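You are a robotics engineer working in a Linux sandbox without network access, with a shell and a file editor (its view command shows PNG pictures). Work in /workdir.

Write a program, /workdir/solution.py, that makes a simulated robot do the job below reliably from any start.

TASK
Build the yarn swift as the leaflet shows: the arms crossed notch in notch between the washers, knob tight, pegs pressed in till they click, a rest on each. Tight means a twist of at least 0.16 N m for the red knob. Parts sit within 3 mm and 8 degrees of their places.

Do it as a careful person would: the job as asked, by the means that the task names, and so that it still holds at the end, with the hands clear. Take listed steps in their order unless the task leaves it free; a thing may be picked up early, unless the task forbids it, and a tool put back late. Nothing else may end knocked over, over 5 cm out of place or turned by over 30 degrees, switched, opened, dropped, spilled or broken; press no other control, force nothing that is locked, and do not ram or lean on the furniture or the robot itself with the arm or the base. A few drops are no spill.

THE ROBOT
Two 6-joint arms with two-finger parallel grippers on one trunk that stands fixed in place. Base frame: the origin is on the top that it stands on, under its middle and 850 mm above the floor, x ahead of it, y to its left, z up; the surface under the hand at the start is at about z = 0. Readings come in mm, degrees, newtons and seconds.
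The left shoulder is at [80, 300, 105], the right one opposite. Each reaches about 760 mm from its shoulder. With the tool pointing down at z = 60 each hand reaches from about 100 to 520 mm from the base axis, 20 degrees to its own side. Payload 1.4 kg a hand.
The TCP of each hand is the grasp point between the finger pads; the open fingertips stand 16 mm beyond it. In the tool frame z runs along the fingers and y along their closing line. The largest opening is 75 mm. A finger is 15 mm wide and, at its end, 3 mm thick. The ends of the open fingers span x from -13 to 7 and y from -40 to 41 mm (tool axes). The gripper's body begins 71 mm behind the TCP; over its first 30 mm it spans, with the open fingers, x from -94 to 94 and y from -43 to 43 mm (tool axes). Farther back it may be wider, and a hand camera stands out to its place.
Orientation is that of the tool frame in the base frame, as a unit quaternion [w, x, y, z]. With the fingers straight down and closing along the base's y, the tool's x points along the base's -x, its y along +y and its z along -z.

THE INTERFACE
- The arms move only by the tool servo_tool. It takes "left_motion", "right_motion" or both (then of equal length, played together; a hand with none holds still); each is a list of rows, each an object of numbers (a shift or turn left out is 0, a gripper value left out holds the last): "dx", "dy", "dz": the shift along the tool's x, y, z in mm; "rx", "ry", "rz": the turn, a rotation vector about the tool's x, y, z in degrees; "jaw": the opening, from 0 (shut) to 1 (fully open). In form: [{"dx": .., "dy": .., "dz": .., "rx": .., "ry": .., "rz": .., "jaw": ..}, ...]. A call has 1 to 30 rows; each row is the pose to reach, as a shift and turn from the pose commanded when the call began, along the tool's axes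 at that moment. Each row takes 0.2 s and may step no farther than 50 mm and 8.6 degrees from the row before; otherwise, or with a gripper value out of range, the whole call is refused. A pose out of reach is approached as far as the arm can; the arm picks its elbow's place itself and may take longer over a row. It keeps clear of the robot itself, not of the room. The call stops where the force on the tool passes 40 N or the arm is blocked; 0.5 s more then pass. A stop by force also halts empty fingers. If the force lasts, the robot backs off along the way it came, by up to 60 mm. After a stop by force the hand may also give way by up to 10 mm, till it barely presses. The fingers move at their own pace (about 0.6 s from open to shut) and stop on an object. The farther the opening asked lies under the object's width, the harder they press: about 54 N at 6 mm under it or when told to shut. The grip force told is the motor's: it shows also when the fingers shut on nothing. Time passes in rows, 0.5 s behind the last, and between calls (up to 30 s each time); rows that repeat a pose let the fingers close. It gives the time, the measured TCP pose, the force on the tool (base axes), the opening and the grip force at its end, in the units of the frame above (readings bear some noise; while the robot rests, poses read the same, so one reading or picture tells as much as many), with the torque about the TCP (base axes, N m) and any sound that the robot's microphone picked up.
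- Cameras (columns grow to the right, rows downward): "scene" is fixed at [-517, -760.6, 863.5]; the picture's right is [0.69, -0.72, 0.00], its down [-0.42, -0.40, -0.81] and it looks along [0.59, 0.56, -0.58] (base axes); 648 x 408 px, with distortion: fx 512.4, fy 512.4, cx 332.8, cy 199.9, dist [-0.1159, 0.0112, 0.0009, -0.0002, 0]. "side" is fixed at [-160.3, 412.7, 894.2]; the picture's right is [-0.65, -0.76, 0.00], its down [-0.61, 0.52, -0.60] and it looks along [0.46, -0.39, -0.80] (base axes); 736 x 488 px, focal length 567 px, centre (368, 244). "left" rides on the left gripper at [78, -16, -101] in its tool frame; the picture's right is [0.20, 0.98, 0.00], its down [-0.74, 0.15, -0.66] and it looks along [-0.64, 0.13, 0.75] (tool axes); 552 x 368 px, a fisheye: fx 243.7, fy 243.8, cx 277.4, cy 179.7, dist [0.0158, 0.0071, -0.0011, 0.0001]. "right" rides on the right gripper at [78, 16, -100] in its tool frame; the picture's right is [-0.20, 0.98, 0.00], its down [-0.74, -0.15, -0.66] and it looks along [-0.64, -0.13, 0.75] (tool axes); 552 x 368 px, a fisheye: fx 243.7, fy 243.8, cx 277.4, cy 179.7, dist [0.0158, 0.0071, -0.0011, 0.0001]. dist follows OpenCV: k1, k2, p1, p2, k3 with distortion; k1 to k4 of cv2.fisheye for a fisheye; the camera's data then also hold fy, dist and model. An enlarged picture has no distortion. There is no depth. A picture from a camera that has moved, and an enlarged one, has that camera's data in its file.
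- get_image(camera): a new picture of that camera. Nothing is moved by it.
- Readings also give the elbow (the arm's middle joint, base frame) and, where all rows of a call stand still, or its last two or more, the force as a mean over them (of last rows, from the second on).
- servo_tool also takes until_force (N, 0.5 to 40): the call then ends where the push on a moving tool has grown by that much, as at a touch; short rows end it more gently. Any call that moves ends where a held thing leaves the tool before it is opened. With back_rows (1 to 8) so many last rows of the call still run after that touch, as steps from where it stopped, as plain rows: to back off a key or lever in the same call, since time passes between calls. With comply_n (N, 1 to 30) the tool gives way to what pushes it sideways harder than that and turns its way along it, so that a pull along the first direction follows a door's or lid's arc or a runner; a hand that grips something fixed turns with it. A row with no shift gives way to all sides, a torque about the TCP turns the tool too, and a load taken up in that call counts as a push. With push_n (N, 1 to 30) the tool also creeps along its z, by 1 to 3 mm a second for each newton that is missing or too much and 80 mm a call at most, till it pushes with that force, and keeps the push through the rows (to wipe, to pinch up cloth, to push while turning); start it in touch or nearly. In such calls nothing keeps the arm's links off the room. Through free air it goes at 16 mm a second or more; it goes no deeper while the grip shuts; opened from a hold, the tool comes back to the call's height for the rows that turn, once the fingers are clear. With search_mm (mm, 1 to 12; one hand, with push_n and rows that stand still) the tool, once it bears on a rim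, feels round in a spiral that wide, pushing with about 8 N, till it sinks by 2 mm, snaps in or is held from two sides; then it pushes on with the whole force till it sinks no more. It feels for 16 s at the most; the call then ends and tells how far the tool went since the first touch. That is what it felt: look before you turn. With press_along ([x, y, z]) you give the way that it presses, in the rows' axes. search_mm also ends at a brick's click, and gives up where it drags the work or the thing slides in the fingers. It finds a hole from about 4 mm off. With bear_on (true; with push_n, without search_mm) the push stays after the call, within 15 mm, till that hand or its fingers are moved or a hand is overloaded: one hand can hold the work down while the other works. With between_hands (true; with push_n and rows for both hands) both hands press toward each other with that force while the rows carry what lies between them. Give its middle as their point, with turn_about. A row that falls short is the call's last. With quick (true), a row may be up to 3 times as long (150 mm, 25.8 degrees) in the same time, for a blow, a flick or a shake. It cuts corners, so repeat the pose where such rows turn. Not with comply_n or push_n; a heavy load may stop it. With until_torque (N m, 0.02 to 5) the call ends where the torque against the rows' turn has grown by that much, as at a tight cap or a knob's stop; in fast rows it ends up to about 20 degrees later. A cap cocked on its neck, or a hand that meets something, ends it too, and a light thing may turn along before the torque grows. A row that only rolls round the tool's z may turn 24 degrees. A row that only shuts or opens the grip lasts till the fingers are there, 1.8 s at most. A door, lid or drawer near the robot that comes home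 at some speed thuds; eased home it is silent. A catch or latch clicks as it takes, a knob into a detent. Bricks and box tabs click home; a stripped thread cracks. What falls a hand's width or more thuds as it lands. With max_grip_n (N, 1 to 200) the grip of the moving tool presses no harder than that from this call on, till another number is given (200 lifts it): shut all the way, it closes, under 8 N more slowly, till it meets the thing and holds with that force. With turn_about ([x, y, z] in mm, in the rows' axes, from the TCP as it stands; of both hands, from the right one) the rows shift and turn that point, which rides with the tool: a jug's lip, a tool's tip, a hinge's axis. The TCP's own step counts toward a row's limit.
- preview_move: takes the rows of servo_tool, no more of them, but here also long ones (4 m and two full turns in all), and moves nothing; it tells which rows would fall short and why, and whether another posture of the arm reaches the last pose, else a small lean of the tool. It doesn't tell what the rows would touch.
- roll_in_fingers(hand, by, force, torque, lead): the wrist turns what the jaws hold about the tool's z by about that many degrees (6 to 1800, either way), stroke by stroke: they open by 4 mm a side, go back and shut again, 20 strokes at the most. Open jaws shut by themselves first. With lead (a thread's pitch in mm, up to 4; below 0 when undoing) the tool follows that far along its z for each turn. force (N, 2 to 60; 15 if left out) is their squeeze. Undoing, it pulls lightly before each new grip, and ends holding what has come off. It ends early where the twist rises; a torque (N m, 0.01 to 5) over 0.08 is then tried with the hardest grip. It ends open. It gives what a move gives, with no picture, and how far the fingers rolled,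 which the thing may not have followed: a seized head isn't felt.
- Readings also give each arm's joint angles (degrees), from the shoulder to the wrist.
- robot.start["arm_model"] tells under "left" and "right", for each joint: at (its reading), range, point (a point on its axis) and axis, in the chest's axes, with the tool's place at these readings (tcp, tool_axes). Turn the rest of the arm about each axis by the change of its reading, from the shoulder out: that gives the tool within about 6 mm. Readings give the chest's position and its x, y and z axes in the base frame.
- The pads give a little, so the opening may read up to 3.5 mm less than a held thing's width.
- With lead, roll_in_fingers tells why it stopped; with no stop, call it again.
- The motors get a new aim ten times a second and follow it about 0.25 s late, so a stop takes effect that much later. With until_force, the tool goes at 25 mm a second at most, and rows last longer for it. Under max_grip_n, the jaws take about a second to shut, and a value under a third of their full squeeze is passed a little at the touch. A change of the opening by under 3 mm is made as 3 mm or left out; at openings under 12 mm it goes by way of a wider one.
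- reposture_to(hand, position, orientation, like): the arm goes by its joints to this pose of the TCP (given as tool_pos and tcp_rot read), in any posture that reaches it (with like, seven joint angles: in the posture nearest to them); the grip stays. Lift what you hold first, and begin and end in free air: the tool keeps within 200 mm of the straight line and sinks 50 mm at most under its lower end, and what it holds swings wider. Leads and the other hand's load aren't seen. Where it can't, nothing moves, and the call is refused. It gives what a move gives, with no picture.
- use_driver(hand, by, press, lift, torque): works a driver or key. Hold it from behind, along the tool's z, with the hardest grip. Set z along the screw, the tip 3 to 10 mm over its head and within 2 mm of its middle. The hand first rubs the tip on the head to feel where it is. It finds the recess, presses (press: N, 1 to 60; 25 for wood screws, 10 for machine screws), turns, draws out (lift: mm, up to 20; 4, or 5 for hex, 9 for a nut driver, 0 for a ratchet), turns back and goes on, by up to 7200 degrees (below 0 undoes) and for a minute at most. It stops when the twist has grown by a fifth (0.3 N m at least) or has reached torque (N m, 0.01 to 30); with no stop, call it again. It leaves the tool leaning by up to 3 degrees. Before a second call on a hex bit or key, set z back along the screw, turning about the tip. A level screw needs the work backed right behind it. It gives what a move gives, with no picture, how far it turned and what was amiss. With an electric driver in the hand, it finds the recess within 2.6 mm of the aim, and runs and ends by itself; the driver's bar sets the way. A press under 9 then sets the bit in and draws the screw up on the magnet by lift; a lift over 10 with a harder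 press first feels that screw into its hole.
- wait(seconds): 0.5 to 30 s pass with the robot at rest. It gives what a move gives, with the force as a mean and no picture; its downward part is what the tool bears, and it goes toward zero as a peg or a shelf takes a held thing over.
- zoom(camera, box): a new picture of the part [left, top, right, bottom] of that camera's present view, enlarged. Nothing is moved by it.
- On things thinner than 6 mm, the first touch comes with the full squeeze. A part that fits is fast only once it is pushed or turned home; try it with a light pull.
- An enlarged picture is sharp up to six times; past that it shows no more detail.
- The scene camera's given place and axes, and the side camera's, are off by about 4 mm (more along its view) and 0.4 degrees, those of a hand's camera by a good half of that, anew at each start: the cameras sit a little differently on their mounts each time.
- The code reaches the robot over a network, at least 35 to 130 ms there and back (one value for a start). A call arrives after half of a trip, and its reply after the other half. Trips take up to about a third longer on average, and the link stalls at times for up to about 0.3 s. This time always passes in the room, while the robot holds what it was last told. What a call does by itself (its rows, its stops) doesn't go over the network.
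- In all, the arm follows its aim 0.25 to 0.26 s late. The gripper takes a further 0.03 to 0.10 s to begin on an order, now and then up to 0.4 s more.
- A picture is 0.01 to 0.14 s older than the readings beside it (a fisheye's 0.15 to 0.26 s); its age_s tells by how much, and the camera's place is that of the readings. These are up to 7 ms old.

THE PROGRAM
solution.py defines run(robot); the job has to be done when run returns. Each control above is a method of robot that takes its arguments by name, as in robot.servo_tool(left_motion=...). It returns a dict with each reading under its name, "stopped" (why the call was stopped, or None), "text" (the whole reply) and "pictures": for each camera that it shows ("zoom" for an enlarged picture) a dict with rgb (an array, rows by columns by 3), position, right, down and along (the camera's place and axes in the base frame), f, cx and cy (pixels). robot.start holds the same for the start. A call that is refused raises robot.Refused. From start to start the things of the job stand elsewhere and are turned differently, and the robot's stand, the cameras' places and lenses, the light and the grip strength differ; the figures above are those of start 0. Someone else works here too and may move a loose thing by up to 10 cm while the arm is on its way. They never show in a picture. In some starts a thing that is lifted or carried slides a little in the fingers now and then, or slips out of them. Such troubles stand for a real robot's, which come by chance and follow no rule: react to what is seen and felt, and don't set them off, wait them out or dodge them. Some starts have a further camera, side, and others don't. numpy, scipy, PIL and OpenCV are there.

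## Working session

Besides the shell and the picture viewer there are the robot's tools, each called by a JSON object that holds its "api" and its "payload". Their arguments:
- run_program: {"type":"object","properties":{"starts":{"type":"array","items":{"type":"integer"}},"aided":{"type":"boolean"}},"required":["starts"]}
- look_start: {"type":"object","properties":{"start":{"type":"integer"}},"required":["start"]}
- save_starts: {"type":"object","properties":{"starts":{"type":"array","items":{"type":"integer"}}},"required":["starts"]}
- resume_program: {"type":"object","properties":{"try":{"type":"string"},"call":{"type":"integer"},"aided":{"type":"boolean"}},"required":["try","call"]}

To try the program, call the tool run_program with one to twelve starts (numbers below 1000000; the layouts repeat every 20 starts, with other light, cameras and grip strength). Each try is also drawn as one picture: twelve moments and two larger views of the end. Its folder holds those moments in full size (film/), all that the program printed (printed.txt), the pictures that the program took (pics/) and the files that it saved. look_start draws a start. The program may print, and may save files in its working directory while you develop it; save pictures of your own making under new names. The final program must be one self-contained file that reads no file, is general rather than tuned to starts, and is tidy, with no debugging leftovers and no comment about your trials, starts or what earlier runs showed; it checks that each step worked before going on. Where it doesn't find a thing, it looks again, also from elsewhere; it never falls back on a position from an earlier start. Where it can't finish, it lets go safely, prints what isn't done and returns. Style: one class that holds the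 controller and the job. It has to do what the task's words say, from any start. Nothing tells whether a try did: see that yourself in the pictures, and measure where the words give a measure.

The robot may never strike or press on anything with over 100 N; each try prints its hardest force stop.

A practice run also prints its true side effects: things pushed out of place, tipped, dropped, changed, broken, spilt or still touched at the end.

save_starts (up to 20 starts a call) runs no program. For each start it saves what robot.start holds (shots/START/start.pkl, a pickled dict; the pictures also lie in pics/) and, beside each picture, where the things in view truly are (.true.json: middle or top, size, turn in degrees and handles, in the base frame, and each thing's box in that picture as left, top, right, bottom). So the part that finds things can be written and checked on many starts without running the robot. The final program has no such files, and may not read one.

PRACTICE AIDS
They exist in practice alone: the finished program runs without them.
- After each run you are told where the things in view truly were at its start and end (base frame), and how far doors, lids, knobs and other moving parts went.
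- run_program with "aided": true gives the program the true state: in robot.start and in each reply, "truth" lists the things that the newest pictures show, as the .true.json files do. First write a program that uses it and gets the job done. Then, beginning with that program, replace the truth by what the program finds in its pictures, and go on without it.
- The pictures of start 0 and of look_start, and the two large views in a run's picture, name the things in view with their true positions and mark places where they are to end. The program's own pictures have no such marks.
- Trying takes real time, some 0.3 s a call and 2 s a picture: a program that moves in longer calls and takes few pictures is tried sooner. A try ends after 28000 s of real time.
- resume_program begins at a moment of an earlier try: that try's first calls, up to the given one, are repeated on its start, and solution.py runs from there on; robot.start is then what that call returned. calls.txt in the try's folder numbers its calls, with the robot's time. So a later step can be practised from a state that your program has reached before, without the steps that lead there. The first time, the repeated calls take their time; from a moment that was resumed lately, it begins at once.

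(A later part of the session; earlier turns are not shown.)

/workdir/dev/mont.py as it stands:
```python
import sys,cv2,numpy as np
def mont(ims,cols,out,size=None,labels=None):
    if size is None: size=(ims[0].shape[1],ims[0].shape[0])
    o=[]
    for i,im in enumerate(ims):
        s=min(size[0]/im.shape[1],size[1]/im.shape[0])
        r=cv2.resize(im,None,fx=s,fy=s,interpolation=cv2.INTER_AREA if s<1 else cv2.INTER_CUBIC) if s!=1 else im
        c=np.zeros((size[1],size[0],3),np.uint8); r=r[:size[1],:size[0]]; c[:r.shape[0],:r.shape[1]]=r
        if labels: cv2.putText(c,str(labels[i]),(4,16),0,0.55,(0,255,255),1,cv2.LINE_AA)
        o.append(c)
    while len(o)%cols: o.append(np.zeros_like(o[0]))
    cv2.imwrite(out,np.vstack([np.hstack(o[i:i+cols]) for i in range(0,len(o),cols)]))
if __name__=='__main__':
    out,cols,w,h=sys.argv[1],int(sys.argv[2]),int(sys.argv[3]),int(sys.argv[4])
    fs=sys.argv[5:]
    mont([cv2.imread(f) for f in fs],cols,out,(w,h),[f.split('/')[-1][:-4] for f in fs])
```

{"api": "run_program", "payload": {"starts": [100,101,102,103,104,105,106,107,108,109]}}

```text
start 100: the program ran to its end; ended at 1016 s after 520 calls; force stops 0; side effects: none; picture: runs/046_start100/film.png
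truly, at the start (base frame, mm): swift base middle [285.0, -20.0, 50.0], turned 0.0 degrees; dark swift arm middle [320.0, 285.0, 17.0], turned -90.0 degrees; nylon washer middle [251.0, 373.0, 13.0], turned -90.0 degrees; yarn rest middle [265.0, -226.0, 16.0], turned -90.0 degrees; yarn rest middle [265.0, -290.0, 16.0], turned -90.0 degrees; pale swift arm middle [395.0, 285.0, 17.0], turned -90.0 degrees; nylon washer middle [254.0, 288.0, 13.0], turned -18.0 degrees; yarn rest middle [265.0, -354.0, 16.0], turned -90.0 degrees; yarn rest middle [258.0, -409.0, 16.0], turned -15.0 degrees; swift peg middle [345.0, -226.0, 67.0], turned -90.0 degrees; swift peg middle [345.0, -290.0, 67.0], turned -90.0 degrees; swift peg middle [345.0, -354.0, 67.0], turned -90.0 degrees; swift peg middle [345.0, -418.0, 67.0], turned -90.0 degrees; red knob middle [235.0, 195.0, 20.0], turned -90.0 degrees; peg board middle [305.0, -322.0, 14.0], turned -90.0 degrees; arm board middle [305.0, 285.0, 4.0], turned -90.0 degrees
truly, at the end (base frame, mm): swift base middle [285.0, -20.0, 50.0], turned 0.0 degrees; dark swift arm middle [285.0, -20.0, 68.0], turned -63.0 degrees; nylon washer middle [285.0, -20.0, 82.0], turned -142.0 degrees; yarn rest middle [385.0, 33.0, 84.0], turned 62.0 degrees; yarn rest middle [234.0, 80.0, 85.0], turned 84.0 degrees; pale swift arm middle [285.0, -20.0, 68.0], turned 28.0 degrees; nylon washer middle [284.0, -20.0, 55.0], turned 53.0 degrees; yarn rest middle [336.0, -121.0, 85.0], turned 97.0 degrees; yarn rest middle [186.0, -73.0, 86.0], turned 63.0 degrees; swift peg middle [186.0, -73.0, 116.0], turned -77.0 degrees; swift peg middle [336.0, -120.0, 116.0], turned 22.0 degrees; swift peg middle [234.0, 80.0, 116.0], turned -155.0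 degrees; swift peg middle [385.0, 33.0, 115.0], turned 145.0 degrees; red knob middle [285.0, -20.0, 98.0], turned -143.0 degrees; peg board middle [305.0, -322.0, 14.0], turned -90.0 degrees; arm board middle [305.0, 285.0, 4.0], turned -90.0 degrees
truly, parts that move: eyelet press ram slides from 0 (shut) to 22 (open) mm: -0 at the start, -0 to -0 on the way, -0 at the end; work table second drawer slides from 0 (shut) to 296 (open) mm: 0 at the start, 0 to 0 on the way, 0 at the end; parcel scale tare button slides from 0 (shut) to 2 (open) mm: -0 at the start, -0 to -0 on the way, -0 at the end; eyelet press lever turns from 0 (shut) to 50 (open) degrees: -0 at the start, -0 to -0 on the way, -0 at the end

start 101: the program ran to its end; ended at 316 s after 137 calls; force stops 0; side effects: none; picture: runs/046_start101/film.png
truly, at the start (base frame, mm): swift base middle [285.0, -20.0, 50.0], turned 0.0 degrees; dark swift arm middle [320.0, 285.0, 17.0], turned -90.0 degrees; nylon washer middle [235.0, 375.0, 13.0], turned -90.0 degrees; yarn rest middle [265.0, -226.0, 16.0], turned -90.0 degrees; yarn rest middle [265.0, -290.0, 16.0], turned -90.0 degrees; pale swift arm middle [395.0, 285.0, 17.0], turned -90.0 degrees; nylon washer middle [223.0, 273.0, 13.0], turned -109.0 degrees; yarn rest middle [265.0, -354.0, 16.0], turned -90.0 degrees; yarn rest middle [265.0, -418.0, 16.0], turned -90.0 degrees; swift peg middle [345.0, -226.0, 67.0], turned -90.0 degrees; swift peg middle [345.0, -290.0, 67.0], turned -90.0 degrees; swift peg middle [345.0, -354.0, 67.0], turned -90.0 degrees; swift peg middle [345.0, -418.0, 67.0], turned -90.0 degrees; red knob middle [235.0, 195.0, 20.0], turned -90.0 degrees; peg board middle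 [305.0, -322.0, 14.0], turned -90.0 degrees; arm board middle [305.0, 285.0, 4.0], turned -90.0 degrees
truly, at the end (base frame, mm): swift base middle [285.0, -20.0, 50.0], turned 0.0 degrees; dark swift arm middle [285.0, -19.0, 68.0], turned -105.0 degrees; nylon washer middle [235.0, 375.0, 13.0], turned -90.0 degrees; yarn rest middle [265.0, -226.0, 16.0], turned -90.0 degrees; yarn rest middle [265.0, -290.0, 16.0], turned -90.0 degrees; pale swift arm middle [395.0, 285.0, 17.0], turned -90.0 degrees; nylon washer middle [285.0, -20.0, 55.0], turned 169.0 degrees; yarn rest middle [265.0, -354.0, 16.0], turned -90.0 degrees; yarn rest middle [265.0, -418.0, 16.0], turned -90.0 degrees; swift peg middle [345.0, -226.0, 67.0], turned -90.0 degrees; swift peg middle [345.0, -290.0, 67.0], turned -90.0 degrees; swift peg middle [345.0, -354.0, 67.0], turned -90.0 degrees; swift peg middle [345.0, -418.0, 67.0], turned -90.0 degrees; red knob middle [235.0, 195.0, 20.0], turned -90.0 degrees; peg board middle [305.0, -322.0, 14.0], turned -90.0 degrees; arm board middle [305.0, 285.0, 4.0], turned -90.0 degrees
truly, parts that move: label printer power switch turns from -7 (shut) to 7 (open) degrees: -7 at the start, -7 to -7 on the way, -7 at the end; eyelet press ram slides from 0 (shut) to 22 (open) mm: -0 at the start, -0 to -0 on the way, -0 at the end
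Stopped: no loose pale arm is to be seen. Not done: pale arm, washer, knob, tighten, peg, peg, peg, peg, rest, rest, rest, rest.

start 102: the program ran to its end; ended at 1090 s after 551 calls; force stops 0; side effects: none; picture: runs/046_start102/film.png
truly, at the start (base frame, mm): swift base middle [285.0, -20.0, 50.0], turned 0.0 degrees; dark swift arm middle [305.0, 289.0, 17.0], turned -90.0 degrees; nylon washer middle [235.0, 375.0, 13.0], turned -90.0 degrees; yarn rest middle [265.0, -226.0, 16.0], turned -90.0 degrees; yarn rest middle [265.0, -290.0, 16.0], turned -90.0 degrees; pale swift arm middle [395.0, 285.0, 17.0], turned -90.0 degrees; nylon washer middle [247.0, 277.0, 13.0], turned 148.0 degrees; yarn rest middle [265.0, -354.0, 16.0], turned -90.0 degrees; yarn rest middle [275.0, -418.0, 16.0], turned -94.0 degrees; swift peg middle [345.0, -226.0, 67.0], turned -90.0 degrees; swift peg middle [345.0, -290.0, 67.0], turned -90.0 degrees; swift peg middle [345.0, -354.0, 67.0], turned -90.0 degrees; swift peg middle [345.0, -418.0, 67.0], turned -90.0 degrees; red knob middle [235.0, 195.0, 20.0], turned -90.0 degrees; peg board middle [305.0, -322.0, 14.0], turned -90.0 degrees; arm board middle [305.0, 285.0, 4.0], turned -90.0 degrees
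truly, at the end (base frame, mm): swift base middle [285.0, -20.0, 50.0], turned 0.0 degrees; dark swift arm middle [285.0, -20.0, 68.0], turned -62.0 degrees; nylon washer middle [285.0, -20.0, 82.0], turned -161.0 degrees; yarn rest middle [383.0, 34.0, 84.0], turned 81.0 degrees; yarn rest middle [232.0, 79.0, 85.0], turned 77.0 degrees; pale swift arm middle [285.0, -20.0, 68.0], turned 29.0 degrees; nylon washer middle [285.0, -20.0, 55.0], turned 2.0 degrees; yarn rest middle [337.0, -119.0, 85.0], turned 68.0 degrees; yarn rest middle [187.0, -76.0, 86.0], turned -35.0 degrees; swift peg middle [384.0, 35.0, 115.0], turned 96.0 degrees; swift peg middle [338.0, -120.0, 116.0], turned 27.0 degrees; swift peg middle [233.0, 79.0, 116.0], turned -137.0 degrees; swift peg middle [187.0, -75.0, 117.0], turned -30.0 degrees; red knob middle [285.0, -20.0, 98.0], turned -155.0 degrees; arm board middle [305.0, 285.0, 4.0], turned -90.0 degrees; peg board middle [305.0, -322.0, 14.0], turned -90.0 degrees
truly, parts that move: label printer power switch turns from -7 (shut) to 7 (open) degrees: -7 at the start, -7 to -7 on the way, -7 at the end; eyelet press ram slides from 0 (shut) to 22 (open) mm: -0 at the start, -0 to -0 on the way, -0 at the end; work table second drawer slides from 0 (shut) to 296 (open) mm: 0 at the start, 0 to 0 on the way, 0 at the end; parcel scale tare button slides from 0 (shut) to 2 (open) mm: -0 at the start, -0 to -0 on the way, -0 at the end

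start 103: the program ran to its end; ended at 1040 s after 540 calls; force stops 0; side effects: none; picture: runs/046_start103/film.png
truly, at the start (base frame, mm): swift base middle [280.0, -25.0, 50.0], turned -2.0 degrees; dark swift arm middle [320.0, 285.0, 17.0], turned -90.0 degrees; nylon washer middle [235.0, 360.0, 13.0], turned 119.0 degrees; yarn rest middle [268.0, -224.0, 16.0], turned -93.0 degrees; yarn rest middle [264.0, -288.0, 16.0], turned -93.0 degrees; pale swift arm middle [395.0, 285.0, 17.0], turned -90.0 degrees; nylon washer middle [235.0, 285.0, 13.0], turned -90.0 degrees; yarn rest middle [261.0, -352.0, 16.0], turned -93.0 degrees; yarn rest middle [257.0, -416.0, 16.0], turned -93.0 degrees; swift peg middle [348.0, -229.0, 67.0], turned -93.0 degrees; swift peg middle [344.0, -293.0, 67.0], turned -93.0 degrees; swift peg middle [340.0, -357.0, 67.0], turned -93.0 degrees; swift peg middle [337.0, -421.0, 67.0], turned -93.0 degrees; red knob middle [235.0, 195.0, 20.0], turned -90.0 degrees; peg board middle [302.0, -323.0, 14.0], turned -93.0 degrees; arm board middle [305.0, 285.0, 4.0], turned -90.0 degrees
truly, at the end (base frame, mm): swift base middle [281.0, -25.0, 50.0], turned -2.0 degrees; dark swift arm middle [281.0, -25.0, 68.0], turned -62.0 degrees; nylon washer middle [281.0, -25.0, 81.0], turned 61.0 degrees; yarn rest middle [379.0, 29.0, 84.0], turned 75.0 degrees; yarn rest middle [228.0, 74.0, 85.0], turned 75.0 degrees; pale swift arm middle [281.0, -25.0, 68.0], turned 29.0 degrees; nylon washer middle [280.0, -25.0, 55.0], turned 56.0 degrees; yarn rest middle [332.0, -124.0, 85.0], turned 69.0 degrees; yarn rest middle [182.0, -80.0, 86.0], turned -27.0 degrees; swift peg middle [183.0, -80.0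, 116.0], turned -79.0 degrees; swift peg middle [333.0, -125.0, 116.0], turned 7.0 degrees; swift peg middle [229.0, 74.0, 116.0], turned -162.0 degrees; swift peg middle [379.0, 30.0, 115.0], turned 138.0 degrees; red knob middle [281.0, -25.0, 98.0], turned -143.0 degrees; peg board middle [302.0, -322.0, 14.0], turned -93.0 degrees; arm board middle [305.0, 285.0, 4.0], turned -90.0 degrees
truly, parts that move: label printer power switch turns from -7 (shut) to 7 (open) degrees: -7 at the start, -7 to -7 on the way, -7 at the end; eyelet press ram slides from 0 (shut) to 22 (open) mm: -0 at the start, -0 to -0 on the way, -0 at the end; work table second drawer slides from 0 (shut) to 296 (open) mm: 0 at the start, 0 to 0 on the way, 0 at the end; parcel scale tare button slides from 0 (shut) to 2 (open) mm: -0 at the start, -0 to -0 on the way, -0 at the end; eyelet press lever turns from 0 (shut) to 50 (open) degrees: -0 at the start, -0 to -0 on the way, -0 at the end

start 104: the program ran to its end; ended at 1078 s after 555 calls; force stops 0; side effects: none; picture: runs/046_start104/film.png
truly, at the start (base frame, mm): swift base middle [274.0, -35.0, 50.0], turned 8.0 degrees; dark swift arm middle [320.0, 285.0, 17.0], turned -90.0 degrees; nylon washer middle [235.0, 375.0, 13.0], turned -90.0 degrees; yarn rest middle [247.0, -214.0, 16.0], turned 102.0 degrees; yarn rest middle [247.0, -292.0, 16.0], turned -21.0 degrees; pale swift arm middle [395.0, 285.0, 17.0], turned -90.0 degrees; nylon washer middle [235.0, 285.0, 13.0], turned -90.0 degrees; yarn rest middle [265.0, -354.0, 16.0], turned -90.0 degrees; yarn rest middle [265.0, -418.0, 16.0], turned -90.0 degrees; swift peg middle [345.0, -226.0, 67.0], turned -90.0 degrees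; swift peg middle [345.0, -290.0, 67.0], turned -90.0 degrees; swift peg middle [345.0, -354.0, 67.0], turned -90.0 degrees; swift peg middle [345.0, -418.0, 67.0], turned -90.0 degrees; red knob middle [218.0, 197.0, 20.0], turned -171.0 degrees; peg board middle [305.0, -322.0, 14.0], turned -90.0 degrees; arm board middle [305.0, 285.0, 4.0], turned -90.0 degrees
truly, at the end (base frame, mm): swift base middle [274.0, -35.0, 50.0], turned 8.0 degrees; dark swift arm middle [275.0, -35.0, 68.0], turned -61.0 degrees; nylon washer middle [275.0, -35.0, 81.0], turned -163.0 degrees; yarn rest middle [373.0, 19.0, 84.0], turned -48.0 degrees; yarn rest middle [221.0, 64.0, 85.0], turned -131.0 degrees; pale swift arm middle [275.0, -35.0, 68.0], turned 29.0 degrees; nylon washer middle [274.0, -35.0, 55.0], turned 54.0 degrees; yarn rest middle [328.0, -133.0, 85.0], turned 76.0 degrees; yarn rest middle [177.0, -88.0, 86.0], turned -38.0 degrees; swift peg middle [221.0, 63.0, 116.0], turned -152.0 degrees; swift peg middle [328.0, -133.0, 116.0], turned 17.0 degrees; swift peg middle [177.0, -88.0, 116.0], turned -74.0 degrees; swift peg middle [374.0, 20.0, 115.0], turned 136.0 degrees; red knob middle [274.0, -35.0, 98.0], turned 136.0 degrees; peg board middle [305.0, -322.0, 14.0], turned -90.0 degrees; arm board middle [305.0, 285.0, 4.0], turned -90.0 degrees
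truly, parts that move: eyelet press ram slides from 0 (shut) to 22 (open) mm: -0 at the start, -0 to -0 on the way, -0 at the end; work table second drawer slides from 0 (shut) to 296 (open) mm: 0 at the start, 0 to 0 on the way, 0 at the end; eyelet press lever turns from 0 (shut) to 50 (open) degrees: -0 at the start, -0 to -0 on the way, -0 at the end

start 105: the program ran to its end; ended at 1143 s after 577 calls; force stops 0; side effects: none; picture: runs/046_start105/film.png
truly, at the start (base frame, mm): swift base middle [285.0, -20.0, 50.0], turned 0.0 degrees; dark swift arm middle [321.0, 285.0, 17.0], turned -89.0 degrees; nylon washer middle [225.0, 352.0, 13.0], turned 27.0 degrees; yarn rest middle [284.0, -227.0, 16.0], turned -5.0 degrees; yarn rest middle [265.0, -290.0, 16.0], turned -90.0 degrees; pale swift arm middle [396.0, 286.0, 17.0], turned -89.0 degrees; nylon washer middle [236.0, 284.0, 13.0], turned -89.0 degrees; yarn rest middle [265.0, -354.0, 16.0], turned -90.0 degrees; yarn rest middle [280.0, -434.0, 16.0], turned -134.0 degrees; swift peg middle [345.0, -226.0, 67.0], turned -90.0 degrees; swift peg middle [345.0, -290.0, 67.0], turned -90.0 degrees; swift peg middle [345.0, -354.0, 67.0], turned -90.0 degrees; swift peg middle [345.0, -418.0, 67.0], turned -90.0 degrees; red knob middle [237.0, 194.0, 20.0], turned -89.0 degrees; arm board middle [306.0, 285.0, 4.0], turned -89.0 degrees; peg board middle [305.0, -322.0, 14.0], turned -90.0 degrees
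truly, at the end (base frame, mm): swift base middle [285.0, -20.0, 50.0], turned 0.0 degrees; dark swift arm middle [285.0, -20.0, 68.0], turned -123.0 degrees; nylon washer middle [285.0, -20.0, 82.0], turned -98.0 degrees; yarn rest middle [380.0, -81.0, 84.0], turned 116.0 degrees; yarn rest middle [347.0, 74.0, 85.0], turned 94.0 degrees; pale swift arm middle [285.0, -20.0, 68.0], turned -33.0 degrees; yarn rest middle [192.0, 40.0, 86.0], turned -82.0 degrees; yarn rest middle [225.0, -114.0, 85.0], turned -41.0 degrees; swift peg middle [191.0, 40.0, 116.0], turned -140.0 degrees; swift peg middle [224.0, -114.0, 116.0], turned -37.0 degrees; swift peg middle [347.0, 74.0, 116.0], turned 160.0 degrees; swift peg middle [380.0, -82.0, 115.0], turned 93.0 degrees; red knob middle [285.0, -20.0, 98.0], turned -142.0 degrees; peg board middle [305.0, -322.0, 14.0], turned -90.0 degrees; arm board middle [306.0, 285.0, 4.0], turned -89.0 degrees; eyelet press ram middle [370.0, -530.0, 109.0], slid to -0.0 (shut 0.0, open 22.0)
truly, parts that move: eyelet press ram slides from 0 (shut) to 22 (open) mm: -0 at the start, -0 to -0 on the way, -0 at the end; work table second drawer slides from 0 (shut) to 296 (open) mm: 0 at the start, 0 to 0 on the way, 0 at the end; eyelet press lever turns from 0 (shut) to 50 (open) degrees: -0 at the start, -0 to -0 on the way, -0 at the end

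start 106: the program ran to its end; ended at 1035 s after 533 calls; force stops 0; side effects: none; picture: runs/046_start106/film.png
truly, at the start (base frame, mm): swift base middle [285.0, -20.0, 50.0], turned 0.0 degrees; dark swift arm middle [321.0, 300.0, 17.0], turned -93.0 degrees; nylon washer middle [229.0, 340.0, 13.0], turned 113.0 degrees; yarn rest middle [265.0, -226.0, 16.0], turned -90.0 degrees; yarn rest middle [281.0, -296.0, 16.0], turned -177.0 degrees; pale swift arm middle [395.0, 285.0, 17.0], turned -90.0 degrees; nylon washer middle [235.0, 285.0, 13.0], turned -90.0 degrees; yarn rest middle [265.0, -354.0, 16.0], turned -90.0 degrees; yarn rest middle [265.0, -418.0, 16.0], turned -90.0 degrees; swift peg middle [345.0, -226.0, 67.0], turned -90.0 degrees; swift peg middle [345.0, -290.0, 67.0], turned -90.0 degrees; swift peg middle [345.0, -354.0, 67.0], turned -90.0 degrees; swift peg middle [345.0, -418.0, 67.0], turned -90.0 degrees; red knob middle [235.0, 195.0, 20.0], turned -90.0 degrees; peg board middle [305.0, -322.0, 14.0], turned -90.0 degrees; arm board middle [305.0, 285.0, 4.0], turned -90.0 degrees
truly, at the end (base frame, mm): swift base middle [285.0, -20.0, 50.0], turned 0.0 degrees; dark swift arm middle [286.0, -20.0, 68.0], turned 125.0 degrees; nylon washer middle [285.0, -20.0, 81.0], turned 69.0 degrees; yarn rest middle [377.0, 46.0, 84.0], turned 126.0 degrees; yarn rest middle [220.0, 71.0, 85.0], turned 16.0 degrees; pale swift arm middle [285.0, -20.0, 68.0], turned 36.0 degrees; nylon washer middle [285.0, -20.0, 55.0], turned 77.0 degrees; yarn rest middle [351.0, -111.0, 85.0], turned 79.0 degrees; yarn rest middle [194.0, -84.0, 86.0], turned -17.0 degrees; swift peg middle [377.0, 46.0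, 115.0], turned 114.0 degrees; swift peg middle [351.0, -111.0, 116.0], turned 40.0 degrees; swift peg middle [220.0, 72.0, 116.0], turned -130.0 degrees; swift peg middle [194.0, -85.0, 116.0], turned -42.0 degrees; red knob middle [285.0, -20.0, 98.0], turned -127.0 degrees; arm board middle [305.0, 285.0, 4.0], turned -90.0 degrees; peg board middle [305.0, -322.0, 14.0], turned -90.0 degrees
truly, parts that move: eyelet press ram slides from 0 (shut) to 22 (open) mm: -0 at the start, -0 to -0 on the way, -0 at the end; parcel scale tare button slides from 0 (shut) to 2 (open) mm: -0 at the start, -0 to -0 on the way, -0 at the end

start 107: the program ran to its end; ended at 1259 s after 612 calls; force stops 0; side effects: none; picture: runs/046_start107/film.png
truly, at the start (base frame, mm): swift base middle [275.0, -21.0, 50.0], turned -1.0 degrees; dark swift arm middle [320.0, 285.0, 17.0], turned -90.0 degrees; nylon washer middle [230.0, 348.0, 13.0], turned 2.0 degrees; yarn rest middle [265.0, -226.0, 16.0], turned -90.0 degrees; yarn rest middle [265.0, -290.0, 16.0], turned -90.0 degrees; pale swift arm middle [395.0, 285.0, 17.0], turned -90.0 degrees; nylon washer middle [235.0, 285.0, 13.0], turned -90.0 degrees; yarn rest middle [265.0, -354.0, 16.0], turned -90.0 degrees; yarn rest middle [265.0, -418.0, 16.0], turned -90.0 degrees; swift peg middle [345.0, -226.0, 67.0], turned -90.0 degrees; swift peg middle [345.0, -290.0, 67.0], turned -90.0 degrees; swift peg middle [345.0, -354.0, 67.0], turned -90.0 degrees; swift peg middle [345.0, -418.0, 67.0], turned -90.0 degrees; red knob middle [222.0, 184.0, 20.0], turned -123.0 degrees; peg board middle [305.0, -322.0, 14.0], turned -90.0 degrees; arm board middle [305.0, 285.0, 4.0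], turned -90.0 degrees
truly, at the end (base frame, mm): swift base middle [275.0, -21.0, 50.0], turned -2.0 degrees; dark swift arm middle [275.0, -21.0, 68.0], turned -122.0 degrees; nylon washer middle [275.0, -21.0, 81.0], turned -109.0 degrees; yarn rest middle [371.0, -80.0, 84.0], turned 16.0 degrees; yarn rest middle [334.0, 75.0, 85.0], turned 102.0 degrees; pale swift arm middle [275.0, -21.0, 68.0], turned -32.0 degrees; nylon washer middle [274.0, -21.0, 55.0], turned 126.0 degrees; yarn rest middle [179.0, 38.0, 86.0], turned -84.0 degrees; yarn rest middle [216.0, -116.0, 85.0], turned 1.0 degrees; swift peg middle [180.0, 38.0, 116.0], turned -132.0 degrees; swift peg middle [216.0, -116.0, 117.0], turned -36.0 degrees; swift peg middle [335.0, 75.0, 116.0], turned 166.0 degrees; swift peg middle [371.0, -80.0, 115.0], turned 80.0 degrees; red knob middle [275.0, -21.0, 98.0], turned -160.0 degrees; arm board middle [305.0, 285.0, 4.0], turned -90.0 degrees; peg board middle [305.0, -322.0, 14.0], turned -90.0 degrees
truly, parts that move: eyelet press ram slides from 0 (shut) to 22 (open) mm: -0 at the start, -0 to -0 on the way, -0 at the end; work table second drawer slides from 0 (shut) to 296 (open) mm: 0 at the start, 0 to 0 on the way, 0 at the end; parcel scale tare button slides from 0 (shut) to 2 (open) mm: -0 at the start, -0 to -0 on the way, -0 at the end; eyelet press lever turns from 0 (shut) to 50 (open) degrees: -0 at the start, -0 to -0 on the way, -0 at the end

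start 108: the program ran to its end; ended at 1073 s after 541 calls; force stops 0; side effects: none; picture: runs/046_start108/film.png
truly, at the start (base frame, mm): swift base middle [276.0, -35.0, 50.0], turned -3.0 degrees; dark swift arm middle [320.0, 285.0, 17.0], turned -90.0 degrees; nylon washer middle [235.0, 375.0, 13.0], turned -90.0 degrees; yarn rest middle [265.0, -226.0, 16.0], turned -90.0 degrees; yarn rest middle [265.0, -290.0, 16.0], turned -90.0 degrees; pale swift arm middle [395.0, 285.0, 17.0], turned -90.0 degrees; nylon washer middle [250.0, 274.0, 13.0], turned -161.0 degrees; yarn rest middle [265.0, -354.0, 16.0], turned -90.0 degrees; yarn rest middle [265.0, -418.0, 16.0], turned -90.0 degrees; swift peg middle [345.0, -226.0, 67.0], turned -90.0 degrees; swift peg middle [345.0, -290.0, 67.0], turned -90.0 degrees; swift peg middle [345.0, -354.0, 67.0], turned -90.0 degrees; swift peg middle [345.0, -418.0, 67.0], turned -90.0 degrees; red knob middle [235.0, 195.0, 20.0], turned -90.0 degrees; peg board middle [305.0, -322.0, 14.0], turned -90.0 degrees; arm board middle [305.0, 285.0, 4.0], turned -90.0 degrees
truly, at the end (base frame, mm): swift base middle [276.0, -35.0, 50.0], turned -3.0 degrees; dark swift arm middle [277.0, -34.0, 68.0], turned -51.0 degrees; nylon washer middle [277.0, -35.0, 81.0], turned -152.0 degrees; yarn rest middle [364.0, 37.0, 84.0], turned 66.0 degrees; yarn rest middle [206.0, 53.0, 85.0], turned 88.0 degrees; pale swift arm middle [277.0, -34.0, 68.0], turned 39.0 degrees; nylon washer middle [276.0, -34.0, 55.0], turned -22.0 degrees; yarn rest middle [347.0, -121.0, 85.0], turned 85.0 degrees; yarn rest middle [191.0, -105.0, 86.0], turned -14.0 degrees; swift peg middle [190.0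, -105.0, 117.0], turned -65.0 degrees; swift peg middle [348.0, -122.0, 116.0], turned 45.0 degrees; swift peg middle [364.0, 38.0, 115.0], turned 140.0 degrees; swift peg middle [206.0, 53.0, 116.0], turned -121.0 degrees; red knob middle [276.0, -35.0, 98.0], turned -149.0 degrees; peg board middle [305.0, -322.0, 14.0], turned -90.0 degrees; arm board middle [305.0, 285.0, 4.0], turned -90.0 degrees
truly, parts that move: eyelet press ram slides from 0 (shut) to 22 (open) mm: -0 at the start, -0 to -0 on the way, -0 at the end; work table second drawer slides from 0 (shut) to 296 (open) mm: 0 at the start, 0 to 0 on the way, 0 at the end; eyelet press lever turns from 0 (shut) to 50 (open) degrees: -0 at the start, -0 to -0 on the way, -0 at the end; parcel scale tare button slides from 0 (shut) to 2 (open) mm: -0 at the start, -0 to -0 on the way, -0 at the end

start 109: the program ran to its end; ended at 1189 s after 597 calls; force stops 0; side effects: none; picture: runs/046_start109/film.png
truly, at the start (base frame, mm): swift base middle [285.0, -20.0, 50.0], turned 0.0 degrees; dark swift arm middle [320.0, 285.0, 17.0], turned -90.0 degrees; nylon washer middle [235.0, 375.0, 13.0], turned -90.0 degrees; yarn rest middle [249.0, -231.0, 16.0], turned -88.0 degrees; yarn rest middle [251.0, -295.0, 16.0], turned -88.0 degrees; pale swift arm middle [395.0, 285.0, 17.0], turned -90.0 degrees; nylon washer middle [235.0, 285.0, 13.0], turned -90.0 degrees; yarn rest middle [254.0, -358.0, 16.0], turned -88.0 degrees; yarn rest middle [256.0, -422.0, 16.0], turned -88.0 degrees; swift peg middle [329.0, -227.0, 67.0], turned -88.0 degrees; swift peg middle [331.0, -291.0, 67.0], turned -88.0 degrees; swift peg middle [334.0, -355.0, 67.0], turned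 -88.0 degrees; swift peg middle [336.0, -419.0, 67.0], turned -88.0 degrees; red knob middle [235.0, 195.0, 20.0], turned -90.0 degrees; arm board middle [305.0, 285.0, 4.0], turned -90.0 degrees; peg board middle [292.0, -325.0, 14.0], turned -88.0 degrees
truly, at the end (base frame, mm): swift base middle [285.0, -20.0, 50.0], turned 0.0 degrees; dark swift arm middle [285.0, -19.0, 68.0], turned -115.0 degrees; nylon washer middle [285.0, -20.0, 81.0], turned 143.0 degrees; yarn rest middle [386.0, -69.0, 85.0], turned 8.0 degrees; yarn rest middle [331.0, 82.0, 85.0], turned -155.0 degrees; pale swift arm middle [285.0, -19.0, 68.0], turned -26.0 degrees; nylon washer middle [285.0, -20.0, 55.0], turned 131.0 degrees; yarn rest middle [184.0, 30.0, 85.0], turned -72.0 degrees; yarn rest middle [238.0, -121.0, 85.0], turned 10.0 degrees; swift peg middle [184.0, 31.0, 116.0], turned -143.0 degrees; swift peg middle [238.0, -121.0, 116.0], turned -20.0 degrees; swift peg middle [332.0, 83.0, 116.0], turned 175.0 degrees; swift peg middle [386.0, -69.0, 116.0], turned 97.0 degrees; red knob middle [285.0, -20.0, 98.0], turned -137.0 degrees; peg board middle [293.0, -325.0, 14.0], turned -88.0 degrees; arm board middle [305.0, 285.0, 4.0], turned -90.0 degrees
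truly, parts that move: eyelet press ram slides from 0 (shut) to 22 (open) mm: -0 at the start, -0 to -0 on the way, -0 at the end; work table second drawer slides from 0 (shut) to 296 (open) mm: 0 at the start, 0 to 0 on the way, 0 at the end; parcel scale tare button slides from 0 (shut) to 2 (open) mm: -0 at the start, -0 to -0 on the way, -0 at the end; eyelet press lever turns from 0 (shut) to 50 (open) degrees: -0 at the start, -0 to -0 on the way, -0 at the end
```

```bash
cd /workdir; awk '{printf "%s", ($4=="servo_tool"?".":$4=="get_image"?"F":$4=="zoom"?"z":"R")}' runs/046_start101/calls.txt; echo; grep -v servo_tool runs/046_start101/calls.txt | tr '\n' ';'; ls runs/046_start101/pics | grep png | tr '\n' ' '; cat dev/pics.py; cat dev/off.py
```

```text
..z.F.F.F.F.F.F.F.F...z.F.F.F..F..z.z.....F.z.z.............z..F.F.z....R...F.F.z.....F..z...........z..F.F.F.F.F.F.F.F.F..F.F.F.F.F.F.F.
3 3.6 s zoom;5 7.0 s get_image;7 11.6 s get_image;9 17.0 s get_image;11 21.5 s get_image;13 26.0 s get_image;15 30.9 s get_image;17 37.6 s get_image;19 43.6 s get_image;23 51.9 s zoom;25 53.4 s get_image;27 56.7 s get_image;29 60.3 s get_image;32 66.6 s get_image;35 72.7 s zoom;37 75.8 s zoom;43 87.1 s get_image;45 90.4 s zoom;47 93.6 s zoom;61 118.1 s zoom;64 122.0 s get_image;66 126.6 s get_image;68 129.7 s zoom;73 137.9 s reposture_to;77 144.9 s get_image;79 164.2 s get_image;81 167.3 s zoom;87 178.0 s get_image;90 184.2 s zoom;102 200.8 s zoom;105 204.6 s get_image;107 210.2 s get_image;109 216.6 s get_image;111 222.7 s get_image;113 229.1 s get_image;115 235.9 s get_image;117 243.0 s get_image;119 251.3 s get_image;121 257.6 s get_image;124 265.3 s get_image;126 274.0 s get_image;128 281.3 s get_image;130 287.7 s get_image;132 294.2 s get_image;134 302.3 s get_image;136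 310.1 s get_image;000_left.png 000_right.png 000_scene.png 000_side.png 003_zoom.png 006_left.png 008_left.png 011_left.png 013_left.png 016_left.png 018_left.png 021_left.png 024_left.png 029_zoom.png 031_right.png 034_right.png 036_right.png 040_left.png 044_zoom.png 047_zoom.png 055_left.png 057_zoom.png 060_zoom.png 077_zoom.png 081_left.png 084_left.png 086_zoom.png 097_left.png 100_left.png 102_zoom.png 109_left.png 113_zoom.png 126_zoom.png 130_left.png 132_left.png 135_left.png 137_left.png 140_left.png 142_left.png 145_left.png 147_left.png 150_left.png 153_right.png 156_right.png 158_right.png 160_right.png 163_right.png 165_right.png 168_right.png # dev/pics.py run from to : montage of the pictures taken by calls from..to
import sys,glob,os,cv2,numpy as np
d=glob.glob(f'/workdir/runs/{sys.argv[1]}')[0]; a,b=int(sys.argv[2]),int(sys.argv[3]); S=int(sys.argv[4]) if len(sys.argv)>4 else 368
C=[l.split() for l in open(d+'/calls.txt')]; C=[c for c in C if c[-1] in('get_image','zoom')]
P=sorted(glob.glob(d+'/pics/*.png'),key=lambda p:int(os.path.basename(p).split('_')[0]))[-len(C):]
ims=[]
for c,p in zip(C,P):
    if a<=int(c[0])<=b:
        im=cv2.imread(p); k=min(S*1.3/im.shape[1],S/im.shape[0]); im=cv2.resize(im,None,fx=k,fy=k,interpolation=cv2.INTER_AREA)
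        o=np.zeros((S,int(S*1.3)+1,3),np.uint8); o[:im.shape[0],:im.shape[1]]=im; cv2.putText(o,c[0],(5,20),0,.7,(255,255,0),2); ims.append(o)
n=3 if S>300 else 4
while len(ims)%n: ims.append(ims[0]*0)
os.makedirs('/tmp/v',exist_ok=True); cv2.imwrite('/tmp/v/m.png',np.vstack([np.hstack(ims[i:i+n]) for i in range(0,len(ims),n)]))
# offline harness
import sys,pickle,os,json
os.chdir('/workdir'); sys.path.insert(0,'dev')
from mont import mont
SRC=os.environ.get('SRC','src'); exec(open(SRC+'/core.py').read()); exec(''.join(open(f'{SRC}/{n}.py').read()+'\n' for n in ('see','find','move','job')))
SHAPES={k:v.shape for k,v in KINDS.items()}
np.set_printoptions(precision=2,suppress=True,linewidth=170)
NAMES={'swift base':'base','nylon washer':'washer','dark swift arm':'dark arm','pale swift arm':'pale arm','red knob':'knob','swift peg':'peg','yarn rest':'rest'}
def builder(st):
    return SwiftBuilder(Bag(start=pickle.load(open(f'shots/{st}/start.pkl','rb'))))
def true_parts(T,play=(.4,.4,.3,.2,.2,.4)):
    return [Bag(name=NAMES[o['name']],shape=SHAPES[NAMES[o['name']]],pose=frame([*o['centre'][:2],o['foot_top_z'][0]],(0,0,o['yaw'])),hand=None,play=play) for o in T if o['name'] in NAMES]
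def overlay(b,view,parts,sc=2,others=()):
    im=cv2.resize(np.clip(view.image[...,::-1],0,255).astype(np.uint8),None,fx=sc,fy=sc,interpolation=cv2.INTER_CUBIC)
    for p in parts:
        e=b.outline(view,p,[*parts,*others])
        if not len(e): continue
        u,n=b.traced(view,b.parent_in_camera(view,p)@p.pose,e); m,c=b.nearest_edges(view,u,n,2)
        for (x,y),mm,cc in zip((u+.5)*sc-.5,m,c): cv2.circle(im,(int(round(x)),int(round(y))),1 if sc>1.5 else 0,(0,255,0) if abs(mm)<1 and cc>.2 else (0,0,255),-1)
    return im
def loadpic(path):
    p=json.load(open(path[:-4]+'.json')); p['rgb']=cv2.imread(path)[...,::-1].copy()
    return p
def refine(items,name,prof,fixed={},rounds=6,bore=0,spans=(2,1.5,1,.7,.5,.5),sig=.7):
    """items: (builder,view,part,bias,mount) ; regress profile corners"""
    prof=np.array(prof,float); p0=prof.copy()
    for it in range(rounds):
        sh=turned_shape([tuple(x) for x in prof],bore); A=[[] for _ in prof]
        for b,v,p,bias,mount in items:
            h=v.hand; h.bias=bias; h.mount=mount; h.doubt=np.eye(9)*1e-6; p.shape=sh; b.fit(v,[p],spans=spans if it==0 else spans[-3:])
            e=b.outline(v,p); pl=b.parent_in_camera(v,p)@p.pose; u,n=b.traced(v,pl,e); r=np.hypot(e[:,0],e[:,1])
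            dr=((b.project(v,carried(pl,e[:,:3]+.1*np.c_[e[:,:2]/r[:,None],0*r]))-u)*n).sum(1)*10; dz=((b.project(v,carried(pl,e[:,:3]+[0,0,.1]))-u)*n).sum(1)*10
            s=np.median(np.hypot(dr,dz)); m,c=b.nearest_edges(v,u,n,max(1.5,s*(1.2 if it<3 else .7)))
            for i,(ri,zi) in enumerate(prof):
                k=(np.abs(r-ri)<1e-6)&(np.abs(e[:,2]-zi)<1e-6); A[i].append(np.c_[dr[k]/s,dz[k]/s,m[k]/s,c[k]*min(s,3)**2,c[k]>.2])
        out=[]
        for i in range(len(prof)):
            a=np.vstack(A[i]); x=np.zeros(2)
            if len(a)<5: out.append('-'); continue
            for _ in range(8):
                w=a[:,3]/(1+((a[:,2]-a[:,:2]@x)/.25)**2); x=np.linalg.solve(a[:,:2].T*w@a[:,:2]+np.eye(2)*5/sig**2,a[:,:2].T*w@a[:,2]-(prof[i]-p0[i])*5/sig**2)
            prof[i]+=x; out.append('%d/%.2f/%.2f'%(len(a),a[:,4].mean(),np.median(np.abs(a[:,2]-a[:,:2]@x)[a[:,4]>0]) if a[:,4].any() else -1))
        for (i,j),val in fixed.items(): prof[i,j]=val
        prof[:,1]=np.maximum.accumulate(prof[:,1])
    print(name,[tuple(float(y) for y in np.round(x,2)) for x in prof],out,'match',np.mean([it[2].match for it in items]).round(2))
    return prof
_l=open('dev/log.py').read(); exec(_l[_l.index('def state('):_l.index('def wrap(')]); import copy,glob
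def replay(run,n):
    """builder, view and truth just before picture n of a try is tracked"""
    d=glob.glob(f'runs/{run}*/log.pkl')[0]; V=pickle.load(open(d,'rb'))['views']; i=[v['n'] for v in V].index(n); e=V[i]
    P=sorted(glob.glob(d[:-7]+'pics/*.png'),key=lambda p:int(os.path.basename(p).split('_')[0]))[-len(V):]
    b=restore(e['state'],None); h=getattr(b,e['side']); d=h.doubt
    v=b.view_of(h,loadpic(P[i])); h.doubt=d
    return b,v,e['truth']
def shown(run,ns,out='/tmp/v/m.png',cols=3,reach=None):
    ims=[]
    for n in ns:
        b,v,T=replay(run,n); b.track(v,reach or (4 if v.fisheye is None else 10),b.nearby(v,260)); im=overlay(b,v,[p for p in b.in_sight(v) if p.seen],1,b.in_sight(v))
        c=np.zeros((552,552,3),np.uint8); c[:im.shape[0]]=im; cv2.putText(c,str(n),(5,20),0,.7,(255,255,0),2); ims.append(c)
    while len(ims)%cols: ims.append(ims[0]*0)
    cv2.imwrite(out,np.vstack([np.hstack(ims[i:i+cols]) for i in range(0,len(ims),cols)]))
```

View /workdir/runs/046_start101/film.png

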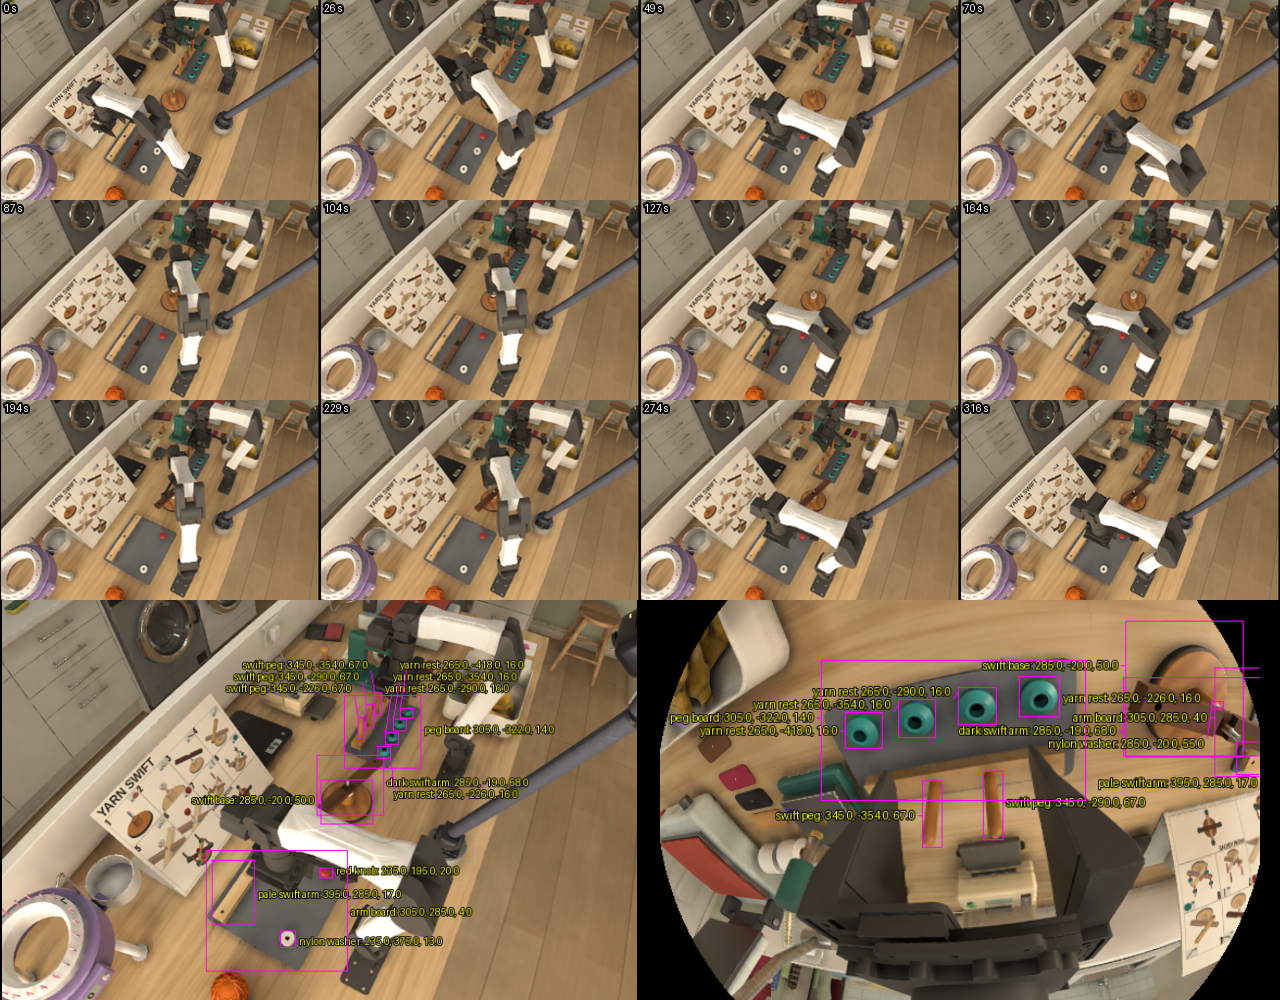

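```bash
cd /workdir && python3 - <<'E'
import cv2,numpy as np
d='runs/046_start101/pics/'
ims=[cv2.imread(d+n+'.png') for n in ('000_left','006_left','008_left','132_left','135_left','145_left')]
cv2.imwrite('/tmp/v/m.png',np.vstack([np.hstack(ims[i:i+2]) for i in (0,2,4)]))
E
cat dev/resurvey.py
```

```text
# replays the surveys of logged runs with the present code: dev/resurvey.py k n
exec(open('/workdir/dev/off.py').read())
import time
k,n=int(sys.argv[1]),int(sys.argv[2])
for d in sorted(glob.glob('runs/029_*')+glob.glob('runs/031_*')+glob.glob('runs/033_*')+glob.glob('runs/044_*'))[k::n]:
    L=pickle.load(open(d+'/log.pkl','rb')); V=L['views']; A=sorted(glob.glob(d+'/pics/*.png'),key=lambda p:int(os.path.basename(p).split('_')[0])); P=A[-len(V):]
    end=L['saved'][0][0]; b=restore(V[0]['state'],None); b.homes={}; b.surveyed=False; out=d[5:]+' '; t=time.time()
    for e,p in zip(V,P):
        if e['n']>end: break
        h=getattr(b,e['side']); b.now=e['state']['now']; v=b.view_of(h,loadpic(p))
        names=['dark arm','pale arm','washer','knob','base'] if h is b.left else ['rest','peg','base']
        if v.fisheye is None:
            b.calibrate(v)
            if h is b.left:
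                looks=h.looks; h.looks=1e9; f=b.view_of(h,loadpic([a for a in A if a.endswith('000_left.png')][0])); h.looks=looks
                b.discover(f,names[:2]); out+='first:%s '%''.join(q.name[0] for q in b.parts)
        else:
            b.discover(v,names); b.discover(v,names); out+='%s%s '%(h.side[0],[x for x in names if b.missing(x)] or '')
    old=L['saved'][0][2]['parts']
    errs=[(min(norm(q.pose[:2,3]-o['pose'][:2,3]) for o in old if o['name']==q.name),q.name) for q in b.parts]
    print(out,'n',len(b.parts),len(old),'worst %.1f %s'%max(errs),'%.0fs'%(time.time()-t),flush=True)
```

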